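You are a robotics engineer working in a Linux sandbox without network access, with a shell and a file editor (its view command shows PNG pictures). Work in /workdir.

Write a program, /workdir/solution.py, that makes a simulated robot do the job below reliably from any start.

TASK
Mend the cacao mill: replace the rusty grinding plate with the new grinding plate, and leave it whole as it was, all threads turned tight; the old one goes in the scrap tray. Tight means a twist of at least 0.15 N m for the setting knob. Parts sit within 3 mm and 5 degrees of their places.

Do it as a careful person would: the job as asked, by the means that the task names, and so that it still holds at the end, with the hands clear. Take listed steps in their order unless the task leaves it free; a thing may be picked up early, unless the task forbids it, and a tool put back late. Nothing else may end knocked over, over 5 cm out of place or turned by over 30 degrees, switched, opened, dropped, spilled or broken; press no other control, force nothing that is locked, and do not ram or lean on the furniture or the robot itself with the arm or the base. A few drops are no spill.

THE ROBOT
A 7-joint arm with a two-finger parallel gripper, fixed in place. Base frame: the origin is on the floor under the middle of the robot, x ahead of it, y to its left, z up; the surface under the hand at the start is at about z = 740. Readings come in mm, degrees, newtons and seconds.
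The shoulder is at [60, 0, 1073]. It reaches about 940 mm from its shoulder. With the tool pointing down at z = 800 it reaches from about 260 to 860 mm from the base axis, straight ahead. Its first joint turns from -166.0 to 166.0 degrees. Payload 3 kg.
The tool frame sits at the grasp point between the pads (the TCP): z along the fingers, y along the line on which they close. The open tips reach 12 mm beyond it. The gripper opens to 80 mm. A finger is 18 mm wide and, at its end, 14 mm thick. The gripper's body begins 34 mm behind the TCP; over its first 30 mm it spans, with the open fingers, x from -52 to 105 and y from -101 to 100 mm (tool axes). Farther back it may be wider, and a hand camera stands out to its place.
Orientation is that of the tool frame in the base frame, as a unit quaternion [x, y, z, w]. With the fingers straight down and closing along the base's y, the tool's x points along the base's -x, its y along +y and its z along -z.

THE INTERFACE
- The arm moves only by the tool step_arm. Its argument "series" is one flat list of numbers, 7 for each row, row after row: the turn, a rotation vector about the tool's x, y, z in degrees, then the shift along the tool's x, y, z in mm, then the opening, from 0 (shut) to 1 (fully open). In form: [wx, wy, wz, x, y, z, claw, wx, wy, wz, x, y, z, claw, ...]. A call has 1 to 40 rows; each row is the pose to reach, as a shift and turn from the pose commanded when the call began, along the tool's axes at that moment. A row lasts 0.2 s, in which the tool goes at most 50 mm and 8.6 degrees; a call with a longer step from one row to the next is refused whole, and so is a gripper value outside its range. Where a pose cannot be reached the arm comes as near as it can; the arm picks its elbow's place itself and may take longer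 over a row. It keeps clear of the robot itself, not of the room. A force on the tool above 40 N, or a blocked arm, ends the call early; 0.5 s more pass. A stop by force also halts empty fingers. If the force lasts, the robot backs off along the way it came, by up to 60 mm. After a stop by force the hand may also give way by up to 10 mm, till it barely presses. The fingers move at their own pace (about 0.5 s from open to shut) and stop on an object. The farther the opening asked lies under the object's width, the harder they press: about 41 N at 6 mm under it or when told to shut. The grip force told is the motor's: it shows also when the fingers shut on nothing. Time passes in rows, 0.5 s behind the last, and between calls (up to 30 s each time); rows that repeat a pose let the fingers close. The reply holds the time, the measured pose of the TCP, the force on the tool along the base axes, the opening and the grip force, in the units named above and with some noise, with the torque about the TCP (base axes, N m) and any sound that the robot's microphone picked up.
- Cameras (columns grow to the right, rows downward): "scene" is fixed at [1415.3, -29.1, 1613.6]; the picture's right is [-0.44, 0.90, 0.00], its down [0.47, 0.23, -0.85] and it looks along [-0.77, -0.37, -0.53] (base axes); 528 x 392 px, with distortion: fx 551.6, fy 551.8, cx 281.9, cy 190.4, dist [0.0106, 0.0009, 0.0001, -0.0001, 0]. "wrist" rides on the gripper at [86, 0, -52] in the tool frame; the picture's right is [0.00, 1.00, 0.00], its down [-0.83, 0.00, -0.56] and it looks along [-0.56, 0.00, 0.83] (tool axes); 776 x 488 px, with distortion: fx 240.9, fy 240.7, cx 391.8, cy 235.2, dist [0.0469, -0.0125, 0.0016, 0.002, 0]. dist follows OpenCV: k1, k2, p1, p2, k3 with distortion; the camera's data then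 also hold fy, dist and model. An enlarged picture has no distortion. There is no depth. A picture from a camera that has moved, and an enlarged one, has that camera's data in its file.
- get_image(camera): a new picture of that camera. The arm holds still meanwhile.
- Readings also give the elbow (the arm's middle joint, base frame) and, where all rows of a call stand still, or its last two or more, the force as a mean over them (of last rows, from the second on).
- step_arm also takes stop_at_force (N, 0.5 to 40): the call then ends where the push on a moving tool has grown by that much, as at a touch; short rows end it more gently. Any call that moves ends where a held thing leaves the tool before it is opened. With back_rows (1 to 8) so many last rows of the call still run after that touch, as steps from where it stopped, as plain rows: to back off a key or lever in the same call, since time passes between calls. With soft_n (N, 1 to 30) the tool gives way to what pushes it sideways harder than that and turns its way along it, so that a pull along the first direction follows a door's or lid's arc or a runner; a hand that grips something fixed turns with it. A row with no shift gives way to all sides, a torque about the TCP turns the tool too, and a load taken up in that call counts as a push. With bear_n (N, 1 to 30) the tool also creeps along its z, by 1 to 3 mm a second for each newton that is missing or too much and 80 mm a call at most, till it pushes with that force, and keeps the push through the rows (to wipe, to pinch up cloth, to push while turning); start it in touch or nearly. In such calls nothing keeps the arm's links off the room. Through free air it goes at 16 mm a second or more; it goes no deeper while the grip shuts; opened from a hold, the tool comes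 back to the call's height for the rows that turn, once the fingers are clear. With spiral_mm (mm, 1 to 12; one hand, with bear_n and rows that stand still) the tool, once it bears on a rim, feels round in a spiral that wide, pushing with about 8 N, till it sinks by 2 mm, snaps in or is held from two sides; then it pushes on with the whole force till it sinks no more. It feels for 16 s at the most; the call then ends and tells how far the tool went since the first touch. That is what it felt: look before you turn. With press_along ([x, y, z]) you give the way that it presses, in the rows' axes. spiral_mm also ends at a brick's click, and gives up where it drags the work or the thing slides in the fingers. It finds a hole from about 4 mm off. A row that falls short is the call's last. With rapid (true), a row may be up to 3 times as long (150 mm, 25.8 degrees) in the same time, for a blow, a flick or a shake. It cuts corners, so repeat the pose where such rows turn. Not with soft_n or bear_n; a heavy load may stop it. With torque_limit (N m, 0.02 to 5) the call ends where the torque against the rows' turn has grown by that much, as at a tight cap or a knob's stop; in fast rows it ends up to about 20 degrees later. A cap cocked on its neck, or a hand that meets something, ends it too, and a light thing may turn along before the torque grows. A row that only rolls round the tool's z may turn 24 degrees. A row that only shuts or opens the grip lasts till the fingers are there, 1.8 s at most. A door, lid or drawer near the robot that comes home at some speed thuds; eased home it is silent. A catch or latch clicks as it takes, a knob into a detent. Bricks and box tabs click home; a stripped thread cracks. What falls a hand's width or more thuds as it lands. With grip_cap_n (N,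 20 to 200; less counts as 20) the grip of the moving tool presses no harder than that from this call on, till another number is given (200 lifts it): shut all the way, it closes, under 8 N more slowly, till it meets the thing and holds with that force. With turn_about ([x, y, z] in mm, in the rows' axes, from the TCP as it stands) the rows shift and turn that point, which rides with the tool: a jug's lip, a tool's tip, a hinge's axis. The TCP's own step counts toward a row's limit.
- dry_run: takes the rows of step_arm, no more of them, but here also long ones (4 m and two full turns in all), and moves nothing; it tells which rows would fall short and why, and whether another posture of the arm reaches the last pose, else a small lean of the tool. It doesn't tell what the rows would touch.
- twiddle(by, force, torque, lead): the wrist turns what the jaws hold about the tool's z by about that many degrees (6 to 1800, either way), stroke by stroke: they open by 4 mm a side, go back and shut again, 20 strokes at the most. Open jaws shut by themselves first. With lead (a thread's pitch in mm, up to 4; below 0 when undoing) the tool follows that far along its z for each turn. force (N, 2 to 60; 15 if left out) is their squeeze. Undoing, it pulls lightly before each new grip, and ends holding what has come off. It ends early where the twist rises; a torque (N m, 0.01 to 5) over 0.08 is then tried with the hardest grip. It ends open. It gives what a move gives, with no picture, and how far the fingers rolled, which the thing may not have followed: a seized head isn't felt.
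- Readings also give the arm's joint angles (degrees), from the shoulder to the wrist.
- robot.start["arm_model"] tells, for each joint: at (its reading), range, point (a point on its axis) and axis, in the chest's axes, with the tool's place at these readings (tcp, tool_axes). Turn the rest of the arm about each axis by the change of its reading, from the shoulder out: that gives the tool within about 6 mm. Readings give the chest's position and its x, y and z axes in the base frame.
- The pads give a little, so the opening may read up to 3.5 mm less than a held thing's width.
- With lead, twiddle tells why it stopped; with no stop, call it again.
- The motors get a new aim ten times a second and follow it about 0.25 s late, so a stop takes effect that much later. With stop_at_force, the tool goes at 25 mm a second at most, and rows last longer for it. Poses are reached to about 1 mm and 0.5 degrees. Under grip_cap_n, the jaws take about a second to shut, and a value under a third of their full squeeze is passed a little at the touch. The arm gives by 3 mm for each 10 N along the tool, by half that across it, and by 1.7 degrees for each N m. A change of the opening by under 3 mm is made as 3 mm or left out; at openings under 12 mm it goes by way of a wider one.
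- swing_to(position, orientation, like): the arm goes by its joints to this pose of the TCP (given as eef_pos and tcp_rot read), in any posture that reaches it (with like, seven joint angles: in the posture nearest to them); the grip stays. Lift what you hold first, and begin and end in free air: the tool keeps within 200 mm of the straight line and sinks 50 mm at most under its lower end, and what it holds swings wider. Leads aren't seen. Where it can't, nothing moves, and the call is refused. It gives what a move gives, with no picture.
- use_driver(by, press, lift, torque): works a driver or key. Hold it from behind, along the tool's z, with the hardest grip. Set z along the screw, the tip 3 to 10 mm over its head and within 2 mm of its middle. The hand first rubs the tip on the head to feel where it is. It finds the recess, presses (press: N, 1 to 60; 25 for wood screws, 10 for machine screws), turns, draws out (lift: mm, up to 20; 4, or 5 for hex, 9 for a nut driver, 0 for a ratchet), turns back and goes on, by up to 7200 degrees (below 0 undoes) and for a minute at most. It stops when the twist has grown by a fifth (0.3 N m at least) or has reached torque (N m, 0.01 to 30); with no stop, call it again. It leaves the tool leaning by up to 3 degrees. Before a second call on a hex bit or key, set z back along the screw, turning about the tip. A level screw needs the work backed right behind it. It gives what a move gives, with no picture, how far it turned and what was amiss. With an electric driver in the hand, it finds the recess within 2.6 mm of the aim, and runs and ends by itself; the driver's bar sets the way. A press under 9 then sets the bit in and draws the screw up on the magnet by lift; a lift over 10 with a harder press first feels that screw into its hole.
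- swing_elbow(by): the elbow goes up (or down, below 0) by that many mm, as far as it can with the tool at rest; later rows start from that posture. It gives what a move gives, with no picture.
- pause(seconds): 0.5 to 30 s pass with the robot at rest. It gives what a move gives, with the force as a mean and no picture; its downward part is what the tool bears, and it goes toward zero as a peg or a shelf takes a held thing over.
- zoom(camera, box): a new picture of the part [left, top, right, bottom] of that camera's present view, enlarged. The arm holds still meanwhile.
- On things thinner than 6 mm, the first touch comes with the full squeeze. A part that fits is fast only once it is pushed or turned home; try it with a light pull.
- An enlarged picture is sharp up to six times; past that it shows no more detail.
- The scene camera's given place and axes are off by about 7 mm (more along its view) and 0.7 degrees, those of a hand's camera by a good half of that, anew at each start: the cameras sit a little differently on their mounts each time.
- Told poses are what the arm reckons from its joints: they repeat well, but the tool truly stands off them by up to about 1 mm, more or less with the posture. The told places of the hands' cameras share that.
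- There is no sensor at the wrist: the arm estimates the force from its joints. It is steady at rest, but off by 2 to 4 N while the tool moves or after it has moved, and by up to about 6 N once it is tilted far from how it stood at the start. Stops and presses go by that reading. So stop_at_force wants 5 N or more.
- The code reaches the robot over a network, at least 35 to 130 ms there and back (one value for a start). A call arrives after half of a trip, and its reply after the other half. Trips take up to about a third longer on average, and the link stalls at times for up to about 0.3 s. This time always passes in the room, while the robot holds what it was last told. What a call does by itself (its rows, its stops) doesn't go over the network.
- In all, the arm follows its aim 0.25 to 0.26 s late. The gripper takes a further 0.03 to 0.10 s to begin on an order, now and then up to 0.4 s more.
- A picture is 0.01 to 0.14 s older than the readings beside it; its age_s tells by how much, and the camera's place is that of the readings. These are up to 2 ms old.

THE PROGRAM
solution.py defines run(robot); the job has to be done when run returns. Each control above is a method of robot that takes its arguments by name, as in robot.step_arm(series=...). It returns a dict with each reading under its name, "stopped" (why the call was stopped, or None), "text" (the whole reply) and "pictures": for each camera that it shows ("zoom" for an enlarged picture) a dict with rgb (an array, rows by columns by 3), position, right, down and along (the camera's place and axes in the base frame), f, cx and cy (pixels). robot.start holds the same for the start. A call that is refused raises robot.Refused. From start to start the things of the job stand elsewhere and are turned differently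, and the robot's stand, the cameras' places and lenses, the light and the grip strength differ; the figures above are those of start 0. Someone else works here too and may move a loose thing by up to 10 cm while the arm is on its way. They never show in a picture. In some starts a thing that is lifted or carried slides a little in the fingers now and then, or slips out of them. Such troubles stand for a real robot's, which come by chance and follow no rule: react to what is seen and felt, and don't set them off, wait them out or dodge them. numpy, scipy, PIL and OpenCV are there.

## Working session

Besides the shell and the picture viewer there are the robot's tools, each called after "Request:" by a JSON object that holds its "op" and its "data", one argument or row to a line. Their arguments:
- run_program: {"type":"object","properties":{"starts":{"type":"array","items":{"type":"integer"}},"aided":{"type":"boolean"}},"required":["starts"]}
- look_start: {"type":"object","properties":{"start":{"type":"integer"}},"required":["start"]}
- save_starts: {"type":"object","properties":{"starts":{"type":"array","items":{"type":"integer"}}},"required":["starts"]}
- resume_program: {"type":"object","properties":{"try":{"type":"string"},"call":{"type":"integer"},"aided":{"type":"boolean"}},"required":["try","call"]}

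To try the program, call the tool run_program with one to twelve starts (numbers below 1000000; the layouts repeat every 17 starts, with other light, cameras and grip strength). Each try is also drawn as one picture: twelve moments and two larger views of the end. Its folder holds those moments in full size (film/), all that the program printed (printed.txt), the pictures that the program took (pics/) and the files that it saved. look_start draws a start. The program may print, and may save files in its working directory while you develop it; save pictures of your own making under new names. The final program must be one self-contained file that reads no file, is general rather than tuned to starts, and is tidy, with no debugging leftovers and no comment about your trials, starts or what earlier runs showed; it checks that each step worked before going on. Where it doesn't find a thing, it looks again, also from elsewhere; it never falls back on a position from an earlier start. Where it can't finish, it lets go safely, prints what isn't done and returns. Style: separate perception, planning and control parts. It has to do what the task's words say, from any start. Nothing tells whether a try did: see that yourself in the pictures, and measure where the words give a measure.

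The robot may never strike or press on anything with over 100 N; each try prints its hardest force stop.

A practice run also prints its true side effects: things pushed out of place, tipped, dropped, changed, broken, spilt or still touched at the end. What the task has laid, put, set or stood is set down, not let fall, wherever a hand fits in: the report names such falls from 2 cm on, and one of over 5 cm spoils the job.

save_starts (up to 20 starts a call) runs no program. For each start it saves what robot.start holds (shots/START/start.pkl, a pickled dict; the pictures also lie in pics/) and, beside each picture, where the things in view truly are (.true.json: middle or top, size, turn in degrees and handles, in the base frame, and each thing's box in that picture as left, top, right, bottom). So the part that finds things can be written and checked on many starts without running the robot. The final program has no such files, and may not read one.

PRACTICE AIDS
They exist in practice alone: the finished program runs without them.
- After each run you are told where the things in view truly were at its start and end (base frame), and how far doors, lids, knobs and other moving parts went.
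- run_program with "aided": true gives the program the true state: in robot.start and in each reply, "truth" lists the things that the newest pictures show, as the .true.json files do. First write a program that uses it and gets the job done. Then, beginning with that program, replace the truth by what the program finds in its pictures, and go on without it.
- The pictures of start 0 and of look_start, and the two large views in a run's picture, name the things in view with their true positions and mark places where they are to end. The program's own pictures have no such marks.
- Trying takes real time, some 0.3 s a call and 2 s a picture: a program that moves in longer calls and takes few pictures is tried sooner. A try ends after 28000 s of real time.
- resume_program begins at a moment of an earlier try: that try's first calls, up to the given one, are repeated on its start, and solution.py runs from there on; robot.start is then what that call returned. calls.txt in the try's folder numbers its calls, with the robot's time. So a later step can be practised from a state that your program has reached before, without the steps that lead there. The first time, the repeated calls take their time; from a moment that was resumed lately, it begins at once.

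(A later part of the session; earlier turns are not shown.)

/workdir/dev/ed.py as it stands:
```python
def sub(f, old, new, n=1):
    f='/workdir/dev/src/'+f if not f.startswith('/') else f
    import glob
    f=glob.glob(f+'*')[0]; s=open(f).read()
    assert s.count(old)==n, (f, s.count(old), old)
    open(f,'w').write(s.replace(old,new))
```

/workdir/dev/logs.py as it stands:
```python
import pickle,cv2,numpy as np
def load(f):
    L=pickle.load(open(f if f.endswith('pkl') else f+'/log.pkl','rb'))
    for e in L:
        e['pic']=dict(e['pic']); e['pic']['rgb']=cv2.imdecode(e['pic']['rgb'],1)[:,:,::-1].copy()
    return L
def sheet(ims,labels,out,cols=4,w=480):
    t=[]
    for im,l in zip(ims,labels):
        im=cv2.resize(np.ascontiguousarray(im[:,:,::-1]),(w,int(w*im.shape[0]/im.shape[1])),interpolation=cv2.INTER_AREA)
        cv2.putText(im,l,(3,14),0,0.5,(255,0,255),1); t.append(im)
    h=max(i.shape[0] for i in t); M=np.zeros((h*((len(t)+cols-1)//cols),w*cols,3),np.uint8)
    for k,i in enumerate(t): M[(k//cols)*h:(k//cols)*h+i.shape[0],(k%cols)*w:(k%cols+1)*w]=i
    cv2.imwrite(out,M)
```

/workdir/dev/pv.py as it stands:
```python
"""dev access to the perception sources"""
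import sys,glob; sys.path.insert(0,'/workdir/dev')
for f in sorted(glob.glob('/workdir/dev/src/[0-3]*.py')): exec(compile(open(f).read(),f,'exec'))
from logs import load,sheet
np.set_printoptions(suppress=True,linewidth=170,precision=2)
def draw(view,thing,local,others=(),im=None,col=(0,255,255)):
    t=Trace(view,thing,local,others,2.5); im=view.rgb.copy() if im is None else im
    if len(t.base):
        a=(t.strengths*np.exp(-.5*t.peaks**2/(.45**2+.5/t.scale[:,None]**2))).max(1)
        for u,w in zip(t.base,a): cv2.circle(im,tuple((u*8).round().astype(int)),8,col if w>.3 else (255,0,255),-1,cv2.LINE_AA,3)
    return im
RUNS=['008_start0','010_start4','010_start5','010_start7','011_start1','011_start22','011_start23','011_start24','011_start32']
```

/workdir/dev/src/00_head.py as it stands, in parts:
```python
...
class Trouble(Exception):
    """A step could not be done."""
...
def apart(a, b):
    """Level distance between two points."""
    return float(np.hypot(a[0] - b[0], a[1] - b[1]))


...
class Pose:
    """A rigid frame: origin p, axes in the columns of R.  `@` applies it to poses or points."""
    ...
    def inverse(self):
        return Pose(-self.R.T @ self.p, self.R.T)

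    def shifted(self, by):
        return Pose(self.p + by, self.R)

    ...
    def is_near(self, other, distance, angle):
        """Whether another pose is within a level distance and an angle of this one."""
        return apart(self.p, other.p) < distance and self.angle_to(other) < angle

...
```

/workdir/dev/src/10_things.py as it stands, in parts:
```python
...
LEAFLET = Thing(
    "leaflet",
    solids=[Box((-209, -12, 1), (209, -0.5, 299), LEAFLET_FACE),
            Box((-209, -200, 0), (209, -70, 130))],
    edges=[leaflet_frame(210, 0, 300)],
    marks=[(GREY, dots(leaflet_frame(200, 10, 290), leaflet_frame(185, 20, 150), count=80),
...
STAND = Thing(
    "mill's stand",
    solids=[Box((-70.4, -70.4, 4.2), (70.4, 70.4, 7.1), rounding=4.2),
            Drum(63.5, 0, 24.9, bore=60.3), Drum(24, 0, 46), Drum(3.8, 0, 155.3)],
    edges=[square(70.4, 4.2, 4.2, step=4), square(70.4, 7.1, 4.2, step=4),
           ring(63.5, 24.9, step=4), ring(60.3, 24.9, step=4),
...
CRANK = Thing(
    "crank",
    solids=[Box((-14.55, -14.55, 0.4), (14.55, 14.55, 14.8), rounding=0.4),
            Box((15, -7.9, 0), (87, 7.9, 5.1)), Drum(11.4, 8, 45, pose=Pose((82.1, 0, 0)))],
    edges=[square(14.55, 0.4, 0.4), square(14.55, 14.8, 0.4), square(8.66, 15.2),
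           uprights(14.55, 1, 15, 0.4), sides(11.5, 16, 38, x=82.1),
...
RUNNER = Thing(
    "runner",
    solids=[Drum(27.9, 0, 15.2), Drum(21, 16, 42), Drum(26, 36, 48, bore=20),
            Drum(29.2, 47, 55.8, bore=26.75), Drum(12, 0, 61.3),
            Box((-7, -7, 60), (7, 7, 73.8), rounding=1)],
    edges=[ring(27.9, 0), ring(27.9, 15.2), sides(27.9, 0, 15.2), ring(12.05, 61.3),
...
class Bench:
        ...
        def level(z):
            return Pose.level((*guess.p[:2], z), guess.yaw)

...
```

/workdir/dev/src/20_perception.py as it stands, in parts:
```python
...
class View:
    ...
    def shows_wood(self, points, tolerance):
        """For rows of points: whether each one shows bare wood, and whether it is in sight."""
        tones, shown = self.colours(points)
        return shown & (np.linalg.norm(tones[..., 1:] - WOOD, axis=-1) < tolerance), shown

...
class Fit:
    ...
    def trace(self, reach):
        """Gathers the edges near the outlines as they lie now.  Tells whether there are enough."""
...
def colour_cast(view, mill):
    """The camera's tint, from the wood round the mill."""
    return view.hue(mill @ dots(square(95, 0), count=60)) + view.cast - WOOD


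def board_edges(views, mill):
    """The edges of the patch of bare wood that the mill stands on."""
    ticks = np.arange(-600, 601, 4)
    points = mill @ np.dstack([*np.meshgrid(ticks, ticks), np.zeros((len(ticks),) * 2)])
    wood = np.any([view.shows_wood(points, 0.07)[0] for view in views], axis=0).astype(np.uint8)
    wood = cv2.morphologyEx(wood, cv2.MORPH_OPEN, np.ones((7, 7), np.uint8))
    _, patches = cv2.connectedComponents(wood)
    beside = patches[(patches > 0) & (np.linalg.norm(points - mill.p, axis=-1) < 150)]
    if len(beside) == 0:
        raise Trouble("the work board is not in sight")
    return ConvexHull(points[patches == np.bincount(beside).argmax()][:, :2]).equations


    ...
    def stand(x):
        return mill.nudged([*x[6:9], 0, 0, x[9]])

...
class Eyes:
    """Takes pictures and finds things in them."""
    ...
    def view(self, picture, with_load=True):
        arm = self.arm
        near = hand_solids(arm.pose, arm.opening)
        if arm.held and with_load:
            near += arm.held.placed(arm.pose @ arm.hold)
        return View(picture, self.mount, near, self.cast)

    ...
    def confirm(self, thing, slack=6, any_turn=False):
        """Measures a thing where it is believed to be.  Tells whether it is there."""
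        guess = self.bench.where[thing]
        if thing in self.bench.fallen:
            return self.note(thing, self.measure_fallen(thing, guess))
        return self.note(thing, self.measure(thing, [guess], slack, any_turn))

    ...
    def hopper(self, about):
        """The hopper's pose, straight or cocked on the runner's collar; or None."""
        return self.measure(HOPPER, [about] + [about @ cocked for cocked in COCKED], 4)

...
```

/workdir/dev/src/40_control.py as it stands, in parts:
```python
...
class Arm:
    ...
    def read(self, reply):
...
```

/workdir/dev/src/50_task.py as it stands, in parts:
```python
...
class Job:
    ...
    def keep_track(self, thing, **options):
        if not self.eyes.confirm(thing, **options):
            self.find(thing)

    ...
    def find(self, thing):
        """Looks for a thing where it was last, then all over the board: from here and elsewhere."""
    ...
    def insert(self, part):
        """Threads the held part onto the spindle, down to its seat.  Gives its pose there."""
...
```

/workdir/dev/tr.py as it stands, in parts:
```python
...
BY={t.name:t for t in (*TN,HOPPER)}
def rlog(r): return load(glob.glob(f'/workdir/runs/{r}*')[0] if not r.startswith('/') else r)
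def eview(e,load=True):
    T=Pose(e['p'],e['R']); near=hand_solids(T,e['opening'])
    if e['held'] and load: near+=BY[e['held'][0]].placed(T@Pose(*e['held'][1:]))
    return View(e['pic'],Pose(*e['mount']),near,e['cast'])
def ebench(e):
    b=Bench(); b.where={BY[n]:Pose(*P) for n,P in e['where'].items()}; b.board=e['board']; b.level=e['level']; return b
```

View /tmp/a.png

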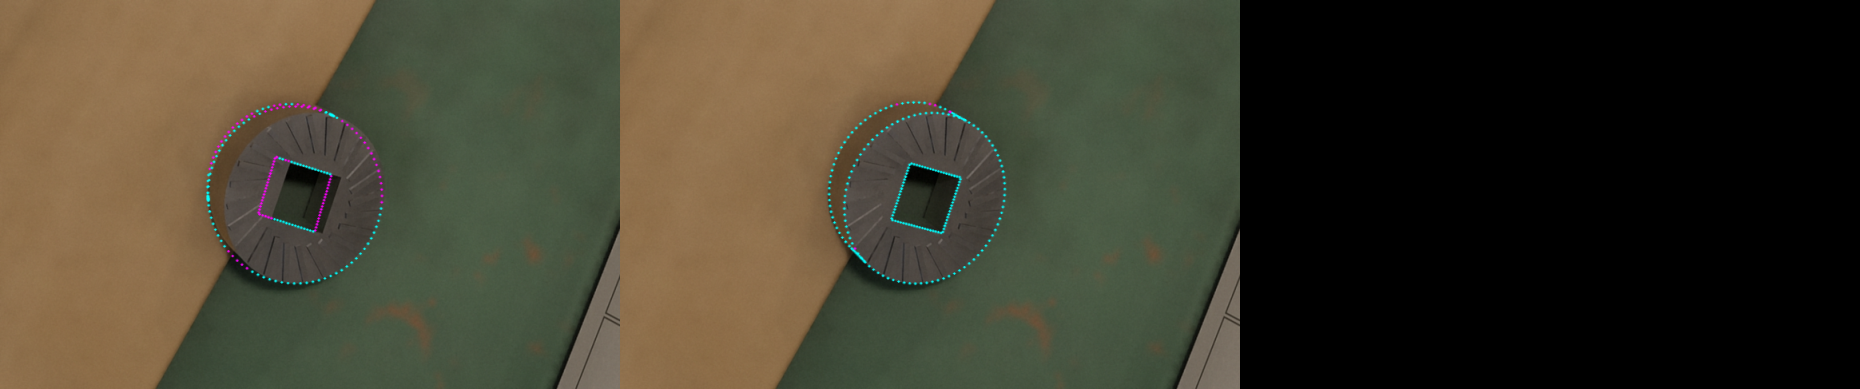

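```bash
cd /workdir/dev; cat > /tmp/bd.py <<'E'
import sys; sys.path.insert(0,'/workdir/dev')
from tr import *
from scipy.spatial import HalfspaceIntersection
import pickle
for d in sorted(glob.glob('/workdir/runs/05[24]*')+glob.glob('/workdir/runs/061*')):
    L=pickle.load(open(d+'/log.pkl','rb')); seen=[]
    for e in L:
        if e['board'] is not None and not any(e['board'].shape==s.shape and np.allclose(e['board'],s) for s in seen):
            seen.append(e['board']); t=L[-1]['truth']['cacao mill work board']; B=Pose.level(t['centre'],t['yaw'])
            H=HalfspaceIntersection(e['board'],np.array(t['centre'][:2],float)).intersections
            loc=B.inverse()@np.c_[H,np.zeros(len(H))]
            print(d[-12:],t.get('size'),loc[:,:2].min(0).round(),loc[:,:2].max(0).round(),'area share %.3f'%(ConvexHull(H).volume/(t['size'][0]*t['size'][1])))
E
python /tmp/bd.py
```

```text
052_start213 [800.0, 330.0, 12.0] [-402. -164.] [395. 167.] area share 0.982
052_start218 [800.0, 330.0, 12.0] [-405. -165.] [392. 165.] area share 0.986
052_start400 [800.0, 330.0, 12.0] [-403. -167.] [396. 164.] area share 0.987
052_start401 [800.0, 330.0, 12.0] [-405. -165.] [395. 164.] area share 0.968
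052_start402 [800.0, 330.0, 12.0] [-396. -167.] [402. 165.] area share 0.981
052_start403 [800.0, 330.0, 12.0] [-400. -167.] [396. 166.] area share 0.993
052_start404 [800.0, 330.0, 12.0] [-404. -163.] [396. 165.] area share 0.983
052_start405 [800.0, 330.0, 12.0] [-403. -165.] [397. 165.] area share 0.988
052_start406 [800.0, 330.0, 12.0] [-405. -163.] [396. 166.] area share 0.983
052_start407 [800.0, 330.0, 12.0] [-406. -168.] [391. 164.] area share 0.981
052_start408 [800.0, 330.0, 12.0] [-400. -165.] [397. 165.] area share 0.984
052_start409 [800.0, 330.0, 12.0] [-396. -168.] [396. 165.] area share 0.984
054_start410 [800.0, 330.0, 12.0] [-400. -165.] [397. 163.] area share 0.977
054_start411 [800.0, 330.0, 12.0] [-405. -164.] [396. 165.] area share 0.987
054_start412 [800.0, 330.0, 12.0] [-402. -165.] [395. 164.] area share 0.985
054_start413 [800.0, 330.0, 12.0] [-399. -165.] [398. 169.] area share 0.989
054_start414 [800.0, 330.0, 12.0] [-396. -165.] [396. 159.] area share 0.970
054_start415 [800.0, 330.0, 12.0] [-399. -163.] [374. 165.] area share 0.873
054_start416 [800.0, 330.0, 12.0] [-401. -165.] [395. 159.] area share 0.972
054_start417 [800.0, 330.0, 12.0] [-400. -165.] [397. 164.] area share 0.981
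054_start418 [800.0, 330.0, 12.0] [-402. -167.] [395. 163.] area share 0.978
054_start419 [800.0, 330.0, 12.0] [-408. -171.] [396. 164.] area share 0.997
054_start420 [800.0, 330.0, 12.0] [-400. -166.] [396. 165.] area share 0.990
054_start421 [800.0, 330.0, 12.0] [-404. -165.] [392. 164.] area share 0.983
061_start422 [800.0, 330.0, 12.0] [-405. -167.] [396. 163.] area share 0.987
061_start423 [800.0, 330.0, 12.0] [-408. -166.] [398. 183.] area share 1.027
061_start424 [800.0, 330.0, 12.0] [-408. -168.] [396. 164.] area share 0.990
061_start425 [800.0, 330.0, 12.0] [-400. -163.] [396. 165.] area share 0.983
061_start426 [800.0, 330.0, 12.0] [-401. -170.] [395. 166.] area share 0.988
061_start427 [800.0, 330.0, 12.0] [-396. -165.] [396. 160.] area share 0.951
061_start428 [800.0, 330.0, 12.0] [-399. -164.] [397. 164.] area share 0.982
061_start429 [800.0, 330.0, 12.0] [-401. -165.] [396. 164.] area share 0.984
061_start430 [800.0, 330.0, 12.0] [-408. -165.] [393. 206.] area share 1.046
061_start430 [800.0, 330.0, 12.0] [-404. -165.] [396. 170.] area share 0.989
061_start431 [800.0, 330.0, 12.0] [-395. -164.] [398. 161.] area share 0.972
061_start432 [800.0, 330.0, 12.0] [-398. -165.] [399. 163.] area share 0.981
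061_start433 [800.0, 330.0, 12.0] [-407. -167.] [396. 168.] area share 0.984
```

```bash
cd /workdir/dev; python - <<'E'
import sys; sys.path.insert(0,'/workdir/dev')
from ed import sub
sub('20','''    """The edges of the patch of bare wood that the mill stands on."""
''','''    """The edges of the patch of bare wood that the mill stands on.

    The views vote, since the crank's wooden handle covers another spot in each of them.
    """
''')
sub('20','''    wood = np.any([view.shows_wood(points, 0.07)[0] for view in views], axis=0).astype(np.uint8)
    wood = cv2.morphologyEx(wood, cv2.MORPH_OPEN, np.ones((7, 7), np.uint8))
''','''    votes, voters = np.sum([view.shows_wood(points, 0.07) for view in views], axis=0)
    wood = cv2.morphologyEx(np.uint8(votes > voters / 3), cv2.MORPH_OPEN, np.ones((7, 7), np.uint8))
''')
E
cat > /tmp/bd.py <<'E'
import sys; sys.path.insert(0,'/workdir/dev')
from tr import *
from scipy.spatial import HalfspaceIntersection
import pickle
ims=[];labs=[]
for d in sorted(glob.glob('/workdir/runs/05[24]*')+glob.glob('/workdir/runs/061*')):
    L=pickle.load(open(d+'/log.pkl','rb')); k=next(k for k,e in enumerate(L) if e['board'] is not None)
    W=[e for e in L[:k] if 'dist' in e['pic']][-5:]; V=[]
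    for e in W:
        e=dict(e,pic=dict(e['pic'],rgb=cv2.imdecode(e['pic']['rgb'],1)[:,:,::-1].copy()),mount=L[k]['mount']); V.append(eview(e))
    mill=Pose(*L[k]['where']["mill's stand"]); V[-1].cast=colour_cast(V[-1],mill)
    t=L[-1]['truth']['cacao mill work board']; B=Pose.level(t['centre'],t['yaw']); out=[]
    for board in (L[k]['board'],board_edges(V,mill)):
        H=HalfspaceIntersection(board,np.array(t['centre'][:2],float)).intersections
        loc=B.inverse()@np.c_[H,np.zeros(len(H))]
        out.append('%s %s %.3f'%(loc[:,:2].min(0).round(),loc[:,:2].max(0).round(),ConvexHull(H).volume/800/330))
    print(d[-12:],' | '.join(out))
    if d[-3:] in('415','423','427','430'):
        ticks=np.arange(-600,601,4); points=mill@np.dstack([*np.meshgrid(ticks,ticks),np.zeros((len(ticks),)*2)])
        a,b=np.sum([v.shows_wood(points,0.07) for v in V],axis=0); ims.append(np.uint8(np.dstack([a*50,(a>b/3)*120,b*40]))); labs.append(d[-3:])
sheet(ims,labs,'/tmp/a.png',4,400)
E
python /tmp/bd.py
```

```text
052_start213 [-402. -164.] [395. 167.] 0.982 | [-402. -164.] [395. 163.] 0.974
052_start218 [-405. -165.] [392. 165.] 0.986 | [-404. -165.] [392. 163.] 0.974
052_start400 [-403. -167.] [396. 164.] 0.987 | [-402. -167.] [396. 163.] 0.984
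052_start401 [-405. -165.] [395. 164.] 0.968 | [-405. -165.] [395. 160.] 0.959
052_start402 [-396. -167.] [402. 165.] 0.981 | [-395. -164.] [402. 162.] 0.971
052_start403 [-400. -167.] [396. 166.] 0.993 | [-400. -167.] [396. 162.] 0.983
052_start404 [-404. -163.] [396. 165.] 0.983 | [-404. -163.] [396. 162.] 0.975
052_start405 [-403. -165.] [397. 165.] 0.988 | [-403. -165.] [397. 161.] 0.978
052_start406 [-405. -163.] [396. 166.] 0.983 | [-401. -163.] [396. 162.] 0.974
052_start407 [-406. -168.] [391. 164.] 0.981 | [-403. -168.] [391. 163.] 0.969
052_start408 [-400. -165.] [397. 165.] 0.984 | [-399. -165.] [397. 162.] 0.975
052_start409 [-396. -168.] [396. 165.] 0.984 | [-396. -164.] [396. 165.] 0.975
054_start410 [-400. -165.] [397. 163.] 0.977 | [-400. -165.] [397. 163.] 0.975
054_start411 [-405. -164.] [396. 165.] 0.987 | [-401. -164.] [396. 161.] 0.974
054_start412 [-402. -165.] [395. 164.] 0.985 | [-401. -165.] [395. 163.] 0.981
054_start413 [-399. -165.] [398. 169.] 0.989 | [-395. -165.] [398. 162.] 0.971
054_start414 [-396. -165.] [396. 159.] 0.970 | [-396. -165.] [396. 159.] 0.970
054_start415 [-399. -163.] [374. 165.] 0.873 | [-399. -163.] [374. 162.] 0.865
054_start416 [-401. -165.] [395. 159.] 0.972 | [-401. -165.] [395. 159.] 0.971
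054_start417 [-400. -165.] [397. 164.] 0.981 | [-400. -165.] [397. 162.] 0.974
054_start418 [-402. -167.] [395. 163.] 0.978 | [-402. -167.] [395. 159.] 0.971
054_start419 [-408. -171.] [396. 164.] 0.997 | [-401. -167.] [396. 161.] 0.976
054_start420 [-400. -166.] [396. 165.] 0.990 | [-400. -163.] [396. 165.] 0.984
054_start421 [-404. -165.] [392. 164.] 0.983 | [-404. -165.] [392. 160.] 0.972
061_start422 [-405. -167.] [396. 163.] 0.987 | [-401. -167.] [396. 161.] 0.973
061_start423 [-408. -166.] [398. 183.] 1.027 | [-400. -166.] [398. 162.] 0.977
061_start424 [-408. -168.] [396. 164.] 0.990 | [-401. -165.] [371. 160.] 0.818
061_start425 [-400. -163.] [396. 165.] 0.983 | [-400. -163.] [396. 161.] 0.974
061_start426 [-401. -170.] [395. 166.] 0.988 | [-401. -169.] [393. 163.] 0.976
061_start427 [-396. -165.] [396. 160.] 0.951 | [-396. -161.] [396. 160.] 0.943
061_start428 [-399. -164.] [397. 164.] 0.982 | [-399. -164.] [397. 161.] 0.974
061_start429 [-401. -165.] [396. 164.] 0.984 | [-400. -165.] [396. 164.] 0.980
061_start430 [-408. -165.] [393. 206.] 1.046 | [-401. -165.] [393. 163.] 0.972
061_start431 [-395. -164.] [398. 161.] 0.972 | [-395. -164.] [398. 161.] 0.972
061_start432 [-398. -165.] [399. 163.] 0.981 | [-398. -165.] [399. 159.] 0.973
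061_start433 [-407. -167.] [396. 168.] 0.984 | [-403. -167.] [396. 164.] 0.972
```

View /tmp/a.png

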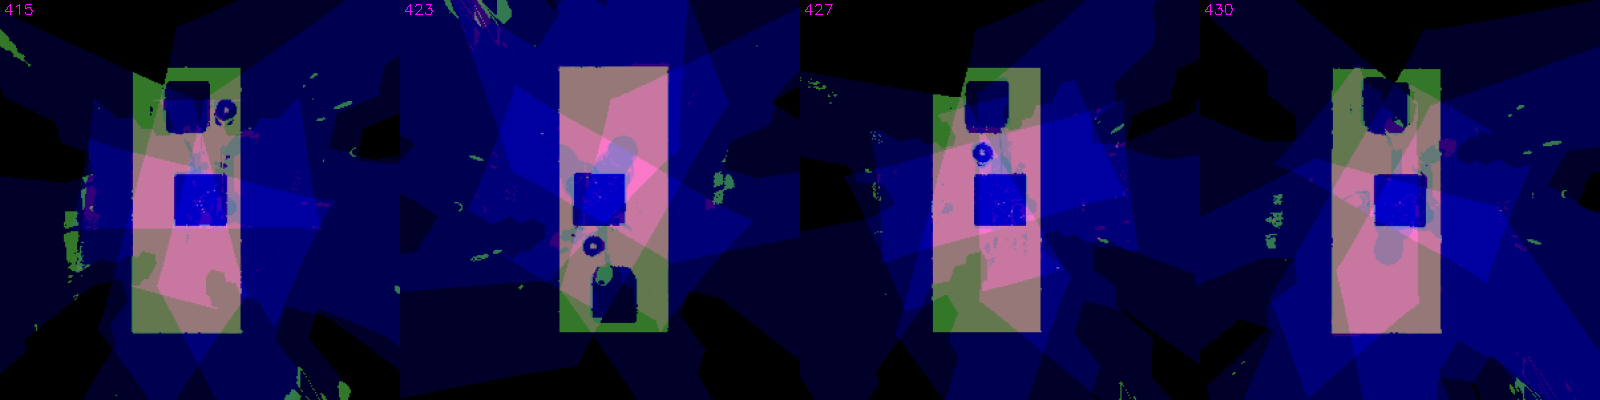

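```bash
cd /workdir/dev; python - <<'E'
import sys; sys.path.insert(0,'/workdir/dev')
from ed import sub
sub('20','''    """The edges of the patch of bare wood that the mill stands on.
''','''    """The edges of the rectangle of bare wood that the mill stands on.
''')
sub('20','np.ones((7, 7), np.uint8))','np.ones((5, 5), np.uint8))')
sub('20','''    return ConvexHull(points[patches == np.bincount(beside).argmax()][:, :2]).equations
''','''    patch = np.float32(points[patches == np.bincount(beside).argmax()][:, :2])
    return ConvexHull(cv2.boxPoints(cv2.minAreaRect(patch))).equations
''')
E
python /tmp/bd.py
```

```text
052_start213 [-402. -164.] [395. 167.] 0.982 | [-402. -165.] [395. 167.] 0.989
052_start218 [-405. -165.] [392. 165.] 0.986 | [-405. -165.] [392. 167.] 0.989
052_start400 [-403. -167.] [396. 164.] 0.987 | [-404. -167.] [398. 166.] 0.994
052_start401 [-405. -165.] [395. 164.] 0.968 | [-405. -165.] [395. 164.] 0.994
052_start402 [-396. -167.] [402. 165.] 0.981 | [-396. -167.] [402. 166.] 0.989
052_start403 [-400. -167.] [396. 166.] 0.993 | [-402. -167.] [402. 167.] 1.001
052_start404 [-404. -163.] [396. 165.] 0.983 | [-404. -164.] [396. 166.] 0.994
052_start405 [-403. -165.] [397. 165.] 0.988 | [-403. -165.] [397. 165.] 0.994
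052_start406 [-405. -163.] [396. 166.] 0.983 | [-401. -163.] [396. 162.] 0.977
052_start407 [-406. -168.] [391. 164.] 0.981 | [-403. -168.] [392. 167.] 0.984
052_start408 [-400. -165.] [397. 165.] 0.984 | [-400. -165.] [397. 166.] 0.989
052_start409 [-396. -168.] [396. 165.] 0.984 | [-399. -169.] [398. 168.] 0.988
054_start410 [-400. -165.] [397. 163.] 0.977 | [-400. -165.] [397. 164.] 0.989
054_start411 [-405. -164.] [396. 165.] 0.987 | [-405. -165.] [396. 165.] 0.994
054_start412 [-402. -165.] [395. 164.] 0.985 | [-402. -165.] [395. 165.] 0.989
054_start413 [-399. -165.] [398. 169.] 0.989 | [-399. -165.] [398. 166.] 0.989
054_start414 [-396. -165.] [396. 159.] 0.970 | [-400. -169.] [396. 159.] 0.989
054_start415 [-399. -163.] [374. 165.] 0.873 | [-399. -163.] [378. 163.] 0.952
054_start416 [-401. -165.] [395. 159.] 0.972 | [-401. -165.] [395. 159.] 0.977
054_start417 [-400. -165.] [397. 164.] 0.981 | [-400. -165.] [397. 166.] 0.989
054_start418 [-402. -167.] [395. 163.] 0.978 | [-402. -167.] [395. 159.] 0.977
054_start419 [-408. -171.] [396. 164.] 0.997 | [-401. -167.] [396. 165.] 0.989
054_start420 [-400. -166.] [396. 165.] 0.990 | [-400. -163.] [397. 167.] 0.989
054_start421 [-404. -165.] [392. 164.] 0.983 | [-404. -165.] [396. 164.] 0.994
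061_start422 [-405. -167.] [396. 163.] 0.987 | [-405. -167.] [397. 165.] 0.994
061_start423 [-408. -166.] [398. 183.] 1.027 | [-400. -166.] [398. 162.] 0.977
061_start424 [-408. -168.] [396. 164.] 0.990 | [-401. -165.] [396. 164.] 0.989
061_start425 [-400. -163.] [396. 165.] 0.983 | [-400. -163.] [396. 165.] 0.989
061_start426 [-401. -170.] [395. 166.] 0.988 | [-401. -169.] [397. 166.] 0.989
061_start427 [-396. -165.] [396. 160.] 0.951 | [-396. -165.] [396. 160.] 0.972
061_start428 [-399. -164.] [397. 164.] 0.982 | [-399. -164.] [397. 161.] 0.977
061_start429 [-401. -165.] [396. 164.] 0.984 | [-401. -165.] [396. 166.] 0.989
061_start430 [-408. -165.] [393. 206.] 1.046 | [-401. -165.] [397. 167.] 0.989
061_start431 [-395. -164.] [398. 161.] 0.972 | [-395. -164.] [398. 161.] 0.972
061_start432 [-398. -165.] [399. 163.] 0.981 | [-398. -165.] [399. 163.] 0.989
061_start433 [-407. -167.] [396. 168.] 0.984 | [-403. -167.] [396. 168.] 0.989
```

```bash
cd /workdir/dev; python - <<'E'
import sys; sys.path.insert(0,'/workdir/dev')
from ed import sub
sub('50','''                return
        raise Trouble(f"the {thing.name} is not to be found")
''','''                return
        if thing.blobs:
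            bench.fallen.add(thing)
        raise Trouble(f"the {thing.name} is not to be found")
''')
E
awk '$1>850 && $1<1015' ../runs/061_start430/trace.txt | cut -c1-170; grep -c "mill's stand NONE" ../runs/05[24]*/trace.txt | tr '\n' ' '; cat > /tmp/fp.py <<'E'
import sys; sys.path.insert(0,'/workdir/dev')
from tr import *
L=rlog('061_start430')
ks=(151,152,153,154,155,156,157,158)
sheet([L[k]['pic']['rgb'] for k in ks],[str(k) for k in ks],'/tmp/a.png',4,480)
E
python /tmp/fp.py
```

```text
 852.0   feel True [-0.4 -0.1 -0.3] [ 0.8 -0.7 -0.3]
 857.1   measure crank err [ 0.7  0.2 -0.4] yaw 0.4 tilt 0/0 sup 0.79 #149
 863.9   shut 29.6 [ 1.2 -1.2 -0.6]
 866.3   held crank err [-0.1  1.5  0.2] yaw 0.5 tilt 0/0 ('slid', array([-1.,  0.,  0.]), 0.0) sup 0.71 #150
 866.3 INSERT crank
 870.8   at [518.2 653.9 936.1] [91. -0.  0.] q [ 48.  63.  18.  40. -17.  78. -32.] gap 123
 870.8   measure mill's stand NONE true [517.0, 655.0, 830.0] yaw -90.0 tilt 0 sup 0.00 #151
 870.8 FIND mill's stand
 870.8   measure mill's stand NONE true [517.0, 655.0, 830.0] yaw -90.0 tilt 0 sup 0.00 #153
 878.2   at [346.7 659.5 944.2] [-120.  -20.   -0.] q [  30.   38.   42.  100.  -44.   36. -146.] gap 209
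 878.2   measure mill's stand err [ 1.8  0.9 -0.2] yaw 0.4 tilt 0/0 sup 0.64 #155
 878.2   held crank err [-1.  -0.9 -0.4] yaw 0.2 tilt 17/17 ('slid', array([-0.1, -0. ,  0.3]), 3.0) sup 0.68 #156
 878.2 PARK 
 883.5   at [379.4 535.  822.5] [150.  -3.   0.] q [ 36.  37.  25. 109. -29.  40. -71.] gap 131
 883.5   held crank err [-0.2  0.5 -0.8] yaw 0.1 tilt 0/1 ('slid', array([ 0.3, -0. ,  0. ]), 0.0) sup 0.72 #158
 888.9   feel False [-0.   0.3 16.1] [ 1.4 -1.5  0.1]
 892.1   measure crank err [ 0.4 -0.5 -1.3] yaw -0.4 tilt 1/0 sup 0.75 #159
 892.1 TROUBLE ('the crank needs a new grip',)
 892.1 BACK_OFF 
 897.4 FETCH crank
 898.9   at [379.  535.7 821.1] [150.  -0.   0.] q [ 33.  38.  27. 110. -26.  39. -74.] gap 127
 898.9   measure crank err [ 0.2 -0.2 -1.2] yaw -0.2 tilt 1/0 sup 0.77 #160
 905.7   feel True [ 0.1 -0.1 -0.2] [ 0.5 -0.5  1.1]
 906.7   measure crank err [ 0.2 -0.4 -0.3] yaw 0.1 tilt 0/0 sup 0.78 #161
 913.5   shut 29.6 [ 0.5 -0.1  0.2]
 915.1    !! stopped in row 6: the held thing left the tool; the commanded pose is now the measured one [] [378.7, 535.4, 805.2] [1.0, -1.6, -0.3] [33.4, 39.3, 26.5, 109.
 915.1 TROUBLE ('the crank slipped out of the fingers',)
 915.1 BACK_OFF 
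 918.3 FIND crank
 918.3   measure crank err [ 0.5 -0.2 -1.1] yaw -0.6 tilt 1/0 sup 0.74 #163
 918.3 FETCH crank
 924.6   at [377.  537.6 821.3] [151.   1.   0.] q [ 32.  38.  28. 109. -26.  40. -75.] gap 127
 924.6   fallen {} crank err [ 0.3 -0.4 -1. ] yaw -0.5 tilt 1/0 sup 0.75 #164
 928.8   feel True [-0.5  0.2 -0.5] [ 0.1 -0.2  0.4]
 935.4   shut 29.6 [ 0.3 -0.6 -0.5]
 937.8   held crank err [-0.8 -0.1 -0.3] yaw -0.4 tilt 1/0 ('slid', array([-1.5,  0. , -0.4]), 0.0) sup 0.71 #165
 937.8 PARK 
 939.7   at [379.3 535.1 821.8] [151.  -0.   0.] q [ 32.  38.  28. 110. -27.  40. -74.] gap 128
 939.7   held crank err [-0.7  0.7 -0.8] yaw -0.4 tilt 0/1 ('slid', array([-0.,  0., -0.]), 0.0) sup 0.71 #167
 945.1   feel False [-0.4  0.3 16.1] [-0.8 -3.   0.5]
 948.5   measure crank err [ 0.4 -0.1 -0.9] yaw 0.2 tilt 1/0 sup 0.75 #168
 952.8   at [379.4 534.4 821.7] [151.  -0.   0.] q [ 32.  38.  28. 110. -27.  40. -75.] gap 128
 952.8   measure crank err [ 0.4  0.2 -0.9] yaw 0.3 tilt 1/0 sup 0.75 #169
 959.6   feel True [-0.7  0.2 -0.3] [-0.8 -0.5  1.4]
 964.6   measure crank err [ 0.4 -0.1 -0. ] yaw 0.6 tilt 0/0 sup 0.78 #170
 969.4   shut 29.6 [ 0.1 -0.6  1.3]
 971.8   held crank err [-0.5  0.7 -0.5] yaw -0.4 tilt 0/0 ('slid', array([-1.6,  0. ,  0.3]), 0.0) sup 0.70 #171
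 971.8 INSERT crank
 976.7   at [518.3 653.3 935. ] [91.  0.  0.] q [ 47.  63.  18.  41. -17.  78. -32.] gap 122
 976.7   measure mill's stand NONE true [517.0, 655.0, 830.0] yaw -90.0 tilt 0 sup 0.00 #172
 976.7 FIND mill's stand
 976.7   measure mill's stand NONE true [517.0, 655.0, 830.0] yaw -90.0 tilt 0 sup 0.00 #174
 984.1   at [347.2 660.4 943.8] [-120.  -20.   -0.] q [  30.   38.   42.  100.  -44.   36. -146.] gap 209
 984.1   measure mill's stand err [ 1.5  0.9 -0.2] yaw 0.4 tilt 0/0 sup 0.65 #176
 984.1   held crank err [-0.8 -0.6 -0.4] yaw 0.2 tilt 20/20 ('slid', array([-0.5,  0. ,  0. ]), 0.0) sup 0.67 #177
 991.4   at [518.2 653.3 936. ] [91. -0.  0.] q [ 48.  63.  17.  40. -16.  78. -32.] gap 122
 991.4   held crank err [ 0.3 -0.2  0.1] yaw 0.4 tilt 0/0 ('slid', array([ 1.1,  0. , -0.6]), 0.0) sup 0.80 #178
 997.8   feel False [ 0.3  0.6 17.5] [ 0.4 -0.8  0.9]
1003.8   spiral [515.5 652.8 903. ] stopped in row 10: it sank and bears again, or is held from two sides; the commanded pose is now the measured one
1008.2   spiral [517.8 653.1 890.3] stopped in row 10: it sank and bears again, or is held from two sides; the commanded pose is now the measured one
1011.4   measure crank err [ 0.3 -0.6  0.7] yaw -0.4 tilt 4/5 sup 0.86 #179
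1011.4 FETCH setting knob
../runs/052_start213/trace.txt:0 ../runs/052_start218/trace.txt:0 ../runs/052_start400/trace.txt:0 ../runs/052_start401/trace.txt:6 ../runs/052_start402/trace.txt:0 ../runs/052_start403/trace.txt:0 ../runs/052_start404/trace.txt:0 ../runs/052_start405/trace.txt:2 ../runs/052_start406/trace.txt:2 ../runs/052_start407/trace.txt:0 ../runs/052_start408/trace.txt:0 ../runs/052_start409/trace.txt:0 ../runs/054_start410/trace.txt:0 ../runs/054_start411/trace.txt:0 ../runs/054_start412/trace.txt:0 ../runs/054_start413/trace.txt:5 ../runs/054_start414/trace.txt:0 ../runs/054_start415/trace.txt:2 ../runs/054_start416/trace.txt:0 ../runs/054_start417/trace.txt:2 ../runs/054_start418/trace.txt:0 ../runs/054_start419/trace.txt:2 ../runs/054_start420/trace.txt:0 ../runs/054_start421/trace.txt:0 
```

View /tmp/a.png

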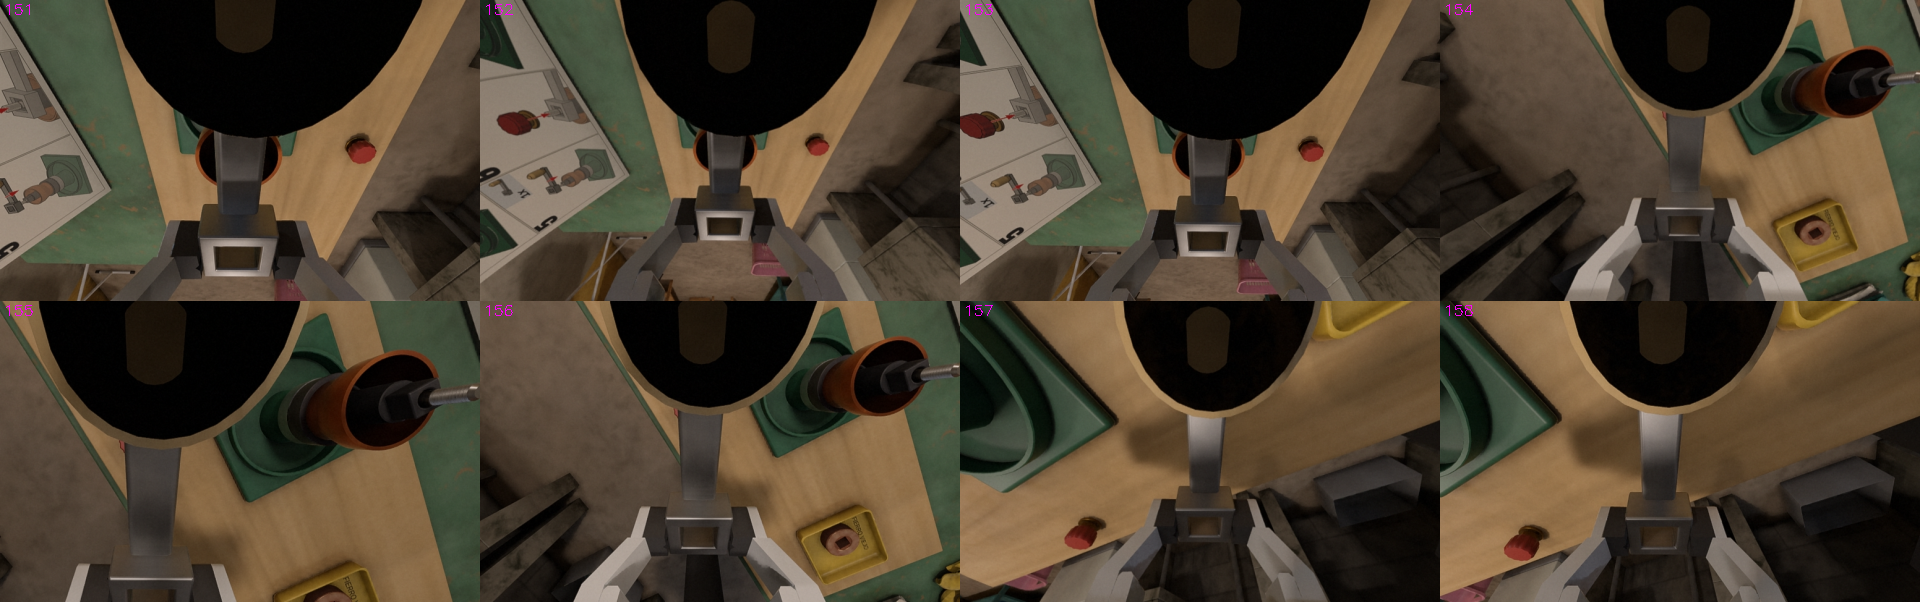

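```bash
cd /workdir/dev; python - <<'E'
import sys; sys.path.insert(0,'/workdir/dev')
from ed import sub
sub('50','''            if attempt == 0:
                self.keep_track(STAND)
            if stand.is_near(''','''            if attempt == 0:
                self.check_mill()
            if stand.is_near(''')
sub('50','''    def sight_hopper(self):
''','''    def check_mill(self):
        """Looks where the mill is.  Where the held crank hides the stand, the hopper tells."""
        eyes = self.eyes
        if eyes.confirm(STAND) or self.arm.held is CRANK and eyes.hopper(self.bench.where[RUNNER]):
            return
        self.find(STAND)

    def sight_hopper(self):
''')
E
cat > /tmp/fp.py <<'E'
import sys; sys.path.insert(0,'/workdir/dev')
from tr import *
import re
BY[LEAFLET.name]=LEAFLET
for d in sorted(glob.glob('/workdir/runs/05[24]*')+glob.glob('/workdir/runs/061*')):
    T=open(d+'/trace.txt').read(); ks=[int(m) for m in re.findall(r"mill's stand NONE.*#(\d+)\n.*FIND mill",T)]
    if not ks: continue
    L=rlog(d)
    for k in ks:
        e=L[k]; ey=Eyes.__new__(Eyes); ey.bench=ebench(e); ey.close=lambda *a,**kw: eview(e)
        if not e['held'] or RUNNER not in ey.bench.where: print(d[-12:],k,e['held'] and e['held'][0]); continue
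        r=ey.bench.where[RUNNER]; h=ey.hopper(r); far=[ey.hopper(r.shifted(s)) is not None for s in ((15,0,0),(0,15,0),(-25,0,0),(0,-40,0))]
        print(d[-12:],k,e['held'][0],h and ((h.p-r.p).round(1),round(h.tilt)),far)
E
python /tmp/fp.py
```

```text
052_start401 79 crank (array([ 0.3,  0.9, -0.3]), 0) [True, True, False, False]
052_start405 73 crank (array([-1.1, -0.6, -1.7]), 5) [True, True, False, False]
052_start406 72 crank (array([ 0.1,  0.9, -1. ]), 0) [True, True, True, False]
054_start413 75 crank (array([-1. , -1.8, -0.1]), 4) [True, True, False, False]
054_start415 73 crank (array([-0.6, -0.3, -0.9]), 0) [True, True, False, False]
054_start417 67 crank (array([-0.5,  0.2, -0.6]), 0) [True, True, False, False]
054_start419 82 crank (array([ 0.3,  0.3, -0.1]), 0) [True, True, False, False]
061_start423 77 crank None [False, False, False, False]
061_start425 72 crank (array([-1.5, -1.4, -1.2]), 4) [True, True, False, False]
061_start428 67 crank (array([-0.7,  0.1, -0. ]), 0) [True, True, True, False]
061_start430 151 crank (array([ 0.4, -1.3, -1.7]), 6) [False, True, False, False]
061_start430 172 crank None [False, False, False, False]
061_start433 84 crank (array([ 2.1,  0.5, -0.6]), 4) [True, True, False, False]
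```

```bash
cd /workdir/dev; python - <<'E'
import sys; sys.path.insert(0,'/workdir/dev')
from ed import sub
sub('50','''        eyes = self.eyes
        if eyes.confirm(STAND) or self.arm.held is CRANK and eyes.hopper(self.bench.where[RUNNER]):
            return
        self.find(STAND)
''','''        if self.eyes.confirm(STAND):
            return
        hopper = self.arm.held is CRANK and self.eyes.hopper(self.bench.where[RUNNER])
        if not hopper or apart(hopper.p, self.bench.where[STAND].p) > 4:
            self.find(STAND)
''')
E
cd ..; awk '$1>690 && $1<790' runs/061_start430/trace.txt | cut -c1-170; awk '$1>410 && $1<445' runs/061_start426/trace.txt | cut -c1-420; grep -h 'shut 1[56]' runs/061*/trace.txt | awk '{print $3,$4,$5,$6,$7}' | tr '\n' ';'
```

```text
 692.0   shut 15.8 [ 0.1 -1.5 -0. ]
 694.1   held runner err [-0.4  0.2  0.7] yaw -0.1 tilt 0/0 ('slid', array([1. , 0. , 4.1]), 0.0) sup 0.83 #131
 694.1 INSERT runner
 698.6   at [ 518.4  656.1 1001.5] [92. 10. -0.] q [ 42.  51.  22.  57. -12.  66. -33.] gap 187
 698.6   measure mill's stand err [ 0.7  0.6 -0.2] yaw 0.3 tilt 0/0 sup 0.72 #132
 698.6   held runner err [0.5 0.9 0.8] yaw -0.4 tilt 0/0 ('slid', array([ 0.,  0., -0.]), 0.0) sup 0.79 #133
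 708.1   feel False [ 0.3  0.2 83.3] [-1.2 -1.1 -2.8]
 716.0   spiral [517.7 656.2 900.1] stopped in row 10: it sank and bears again, or is held from two sides; the commanded pose is now the measured one
 719.6   spiral [517.1 654.7 900.2] stopped in row 10: it sank and bears again, or is held from two sides; the commanded pose is now the measured one
 736.8   spiral [516.6 654.7 900.1] None
 742.1   at [516.4 654.7 997.6] [92. 10. -0.] q [ 42.  50.  22.  58. -12.  66. -33.] gap 183
 742.1   measure mill's stand err [ 0.8  0.5 -0.2] yaw 0.3 tilt 0/0 sup 0.72 #134
 742.1   held runner err [-1.6  2.1 -0.5] yaw -0.3 tilt 0/2 ('slid', array([-1. ,  0. ,  5.6]), 0.0) sup 0.54 #135
 750.4   feel False [-0.1 -0.1 98.7] [-0.2 -1.7 -3. ]
 762.4   spiral [517.8 656.5 913.3] None
 780.4   spiral [516.9 656.2 899.7] None
 785.4   measure runner err [0.3 0.3 0.3] yaw -1.7 tilt 0/0 sup 0.78 #136
 785.4   measure runner err [0.4 0.2 0.4] yaw -0.6 tilt 0/0 sup 0.78 #137
 785.4   measure hopper err [0.6 0.1 0.5] yaw -0.0 tilt 0/0 sup 0.91 #138
 785.4 FETCH crank
 413.6   held rusty plate err [ 0.4 -0.3 -0.4] yaw 0.6 tilt 0/0 ('slid', array([-0.1,  0. ,  0.2]), 0.1) sup 0.84 #44
 419.7   at [806.4 374.5 815.2] [-150.  -42.    0.] q [   6.   67.   24.   70.  -64.    8. -141.] gap 52
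 419.7   measure scrap tray err [ 1.6 -0.4 -0.9] yaw 0.5 tilt 0/0 sup 0.60 #45
 419.7   held rusty plate err [ 0.3 -0.7 -1. ] yaw 0.9 tilt 0/0 ('slid', array([-0.1,  0. ,  0. ]), 0.1) sup 0.87 #46
 423.8    !! stopped in row 8: the force on the tool changed by as much as was asked; the commanded pose now lies on the row's line, as far along as the tool got ['the forearm leant on something, up to 7 N'] [809.3, 374.8, 772.2] [0.5, -1.8, 0.6] [7.9, 74.0, 22.2, 63.8, -63.8, 6.7, -142.0]
 424.9   feel False [ 0.1 -0.3 15.9] [ 1.1 -1.7 -0.2]
 428.0   measure rusty plate err [ 1.3 -1.4 -0.7] yaw 0.7 tilt 0/0 sup 0.86 #47
 428.0 FETCH new plate
 432.9   at [638.9 181.3 806.7] [-178.    0.    0.] q [ -17.   40.   35.  112.  -36.   39. -141.] gap 53
 432.9   measure new plate err [ 1.2 -0.8 -0.5] yaw 1.7 tilt 15/15 sup 0.81 #48
 437.4   feel True [ 0.  -0.6 -0.1] [4.4 0.8 1. ]
 442.2   measure new plate err [ 0.9 -0.8 -0.6] yaw 2.2 tilt 15/15 sup 0.77 #49
15.7 [ 2.3 -0.3 -0.7];16.0 [ 2. 2.3 -0.2];16.0 [0.8 0.3 0.1] ;16.0 [ 0.7 -0. 0.4];16.0 [ 1.3 -0.3 -0.4];16.0 [ 2. -1. 1.4];15.8 [0.9 0.7 0.1] ;15.8 [1.2 1.1 0.8] ;16.0 [ 1. -0.8 0.3];16.0 [ 3.3 -1.1 2.8];15.7 [-0.7 -0.4 2.4] ;15.7 [-2. 1.2 1.7] ;15.6 [ 2.5 -0.1 1.9];16.0 [2. 0.1 3.1] ;16.0 [-0.4 1.1 1.1] ;16.0 [-1.2 -0.2 1.4] ;15.8 [-1.2 -0.8 1.2] ;15.8 [ 0.1 -1.5 -0.;16.0 [-0.5 -3. -1.3] ;16.0 [-1.8 -1.2 -1.3] ;15.7 [-2.5 0.4 -2.3] ;15.7 [-0.6 -0.6 -1.1] ;15.8 [-3.6 -1.5 -1.3] ;15.8 [ 0.2 -0.2 -2.3];15.8 [-0.1 -0.4 4.9] ;15.8 [-0.4 -1.7 -1.1] ;
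```

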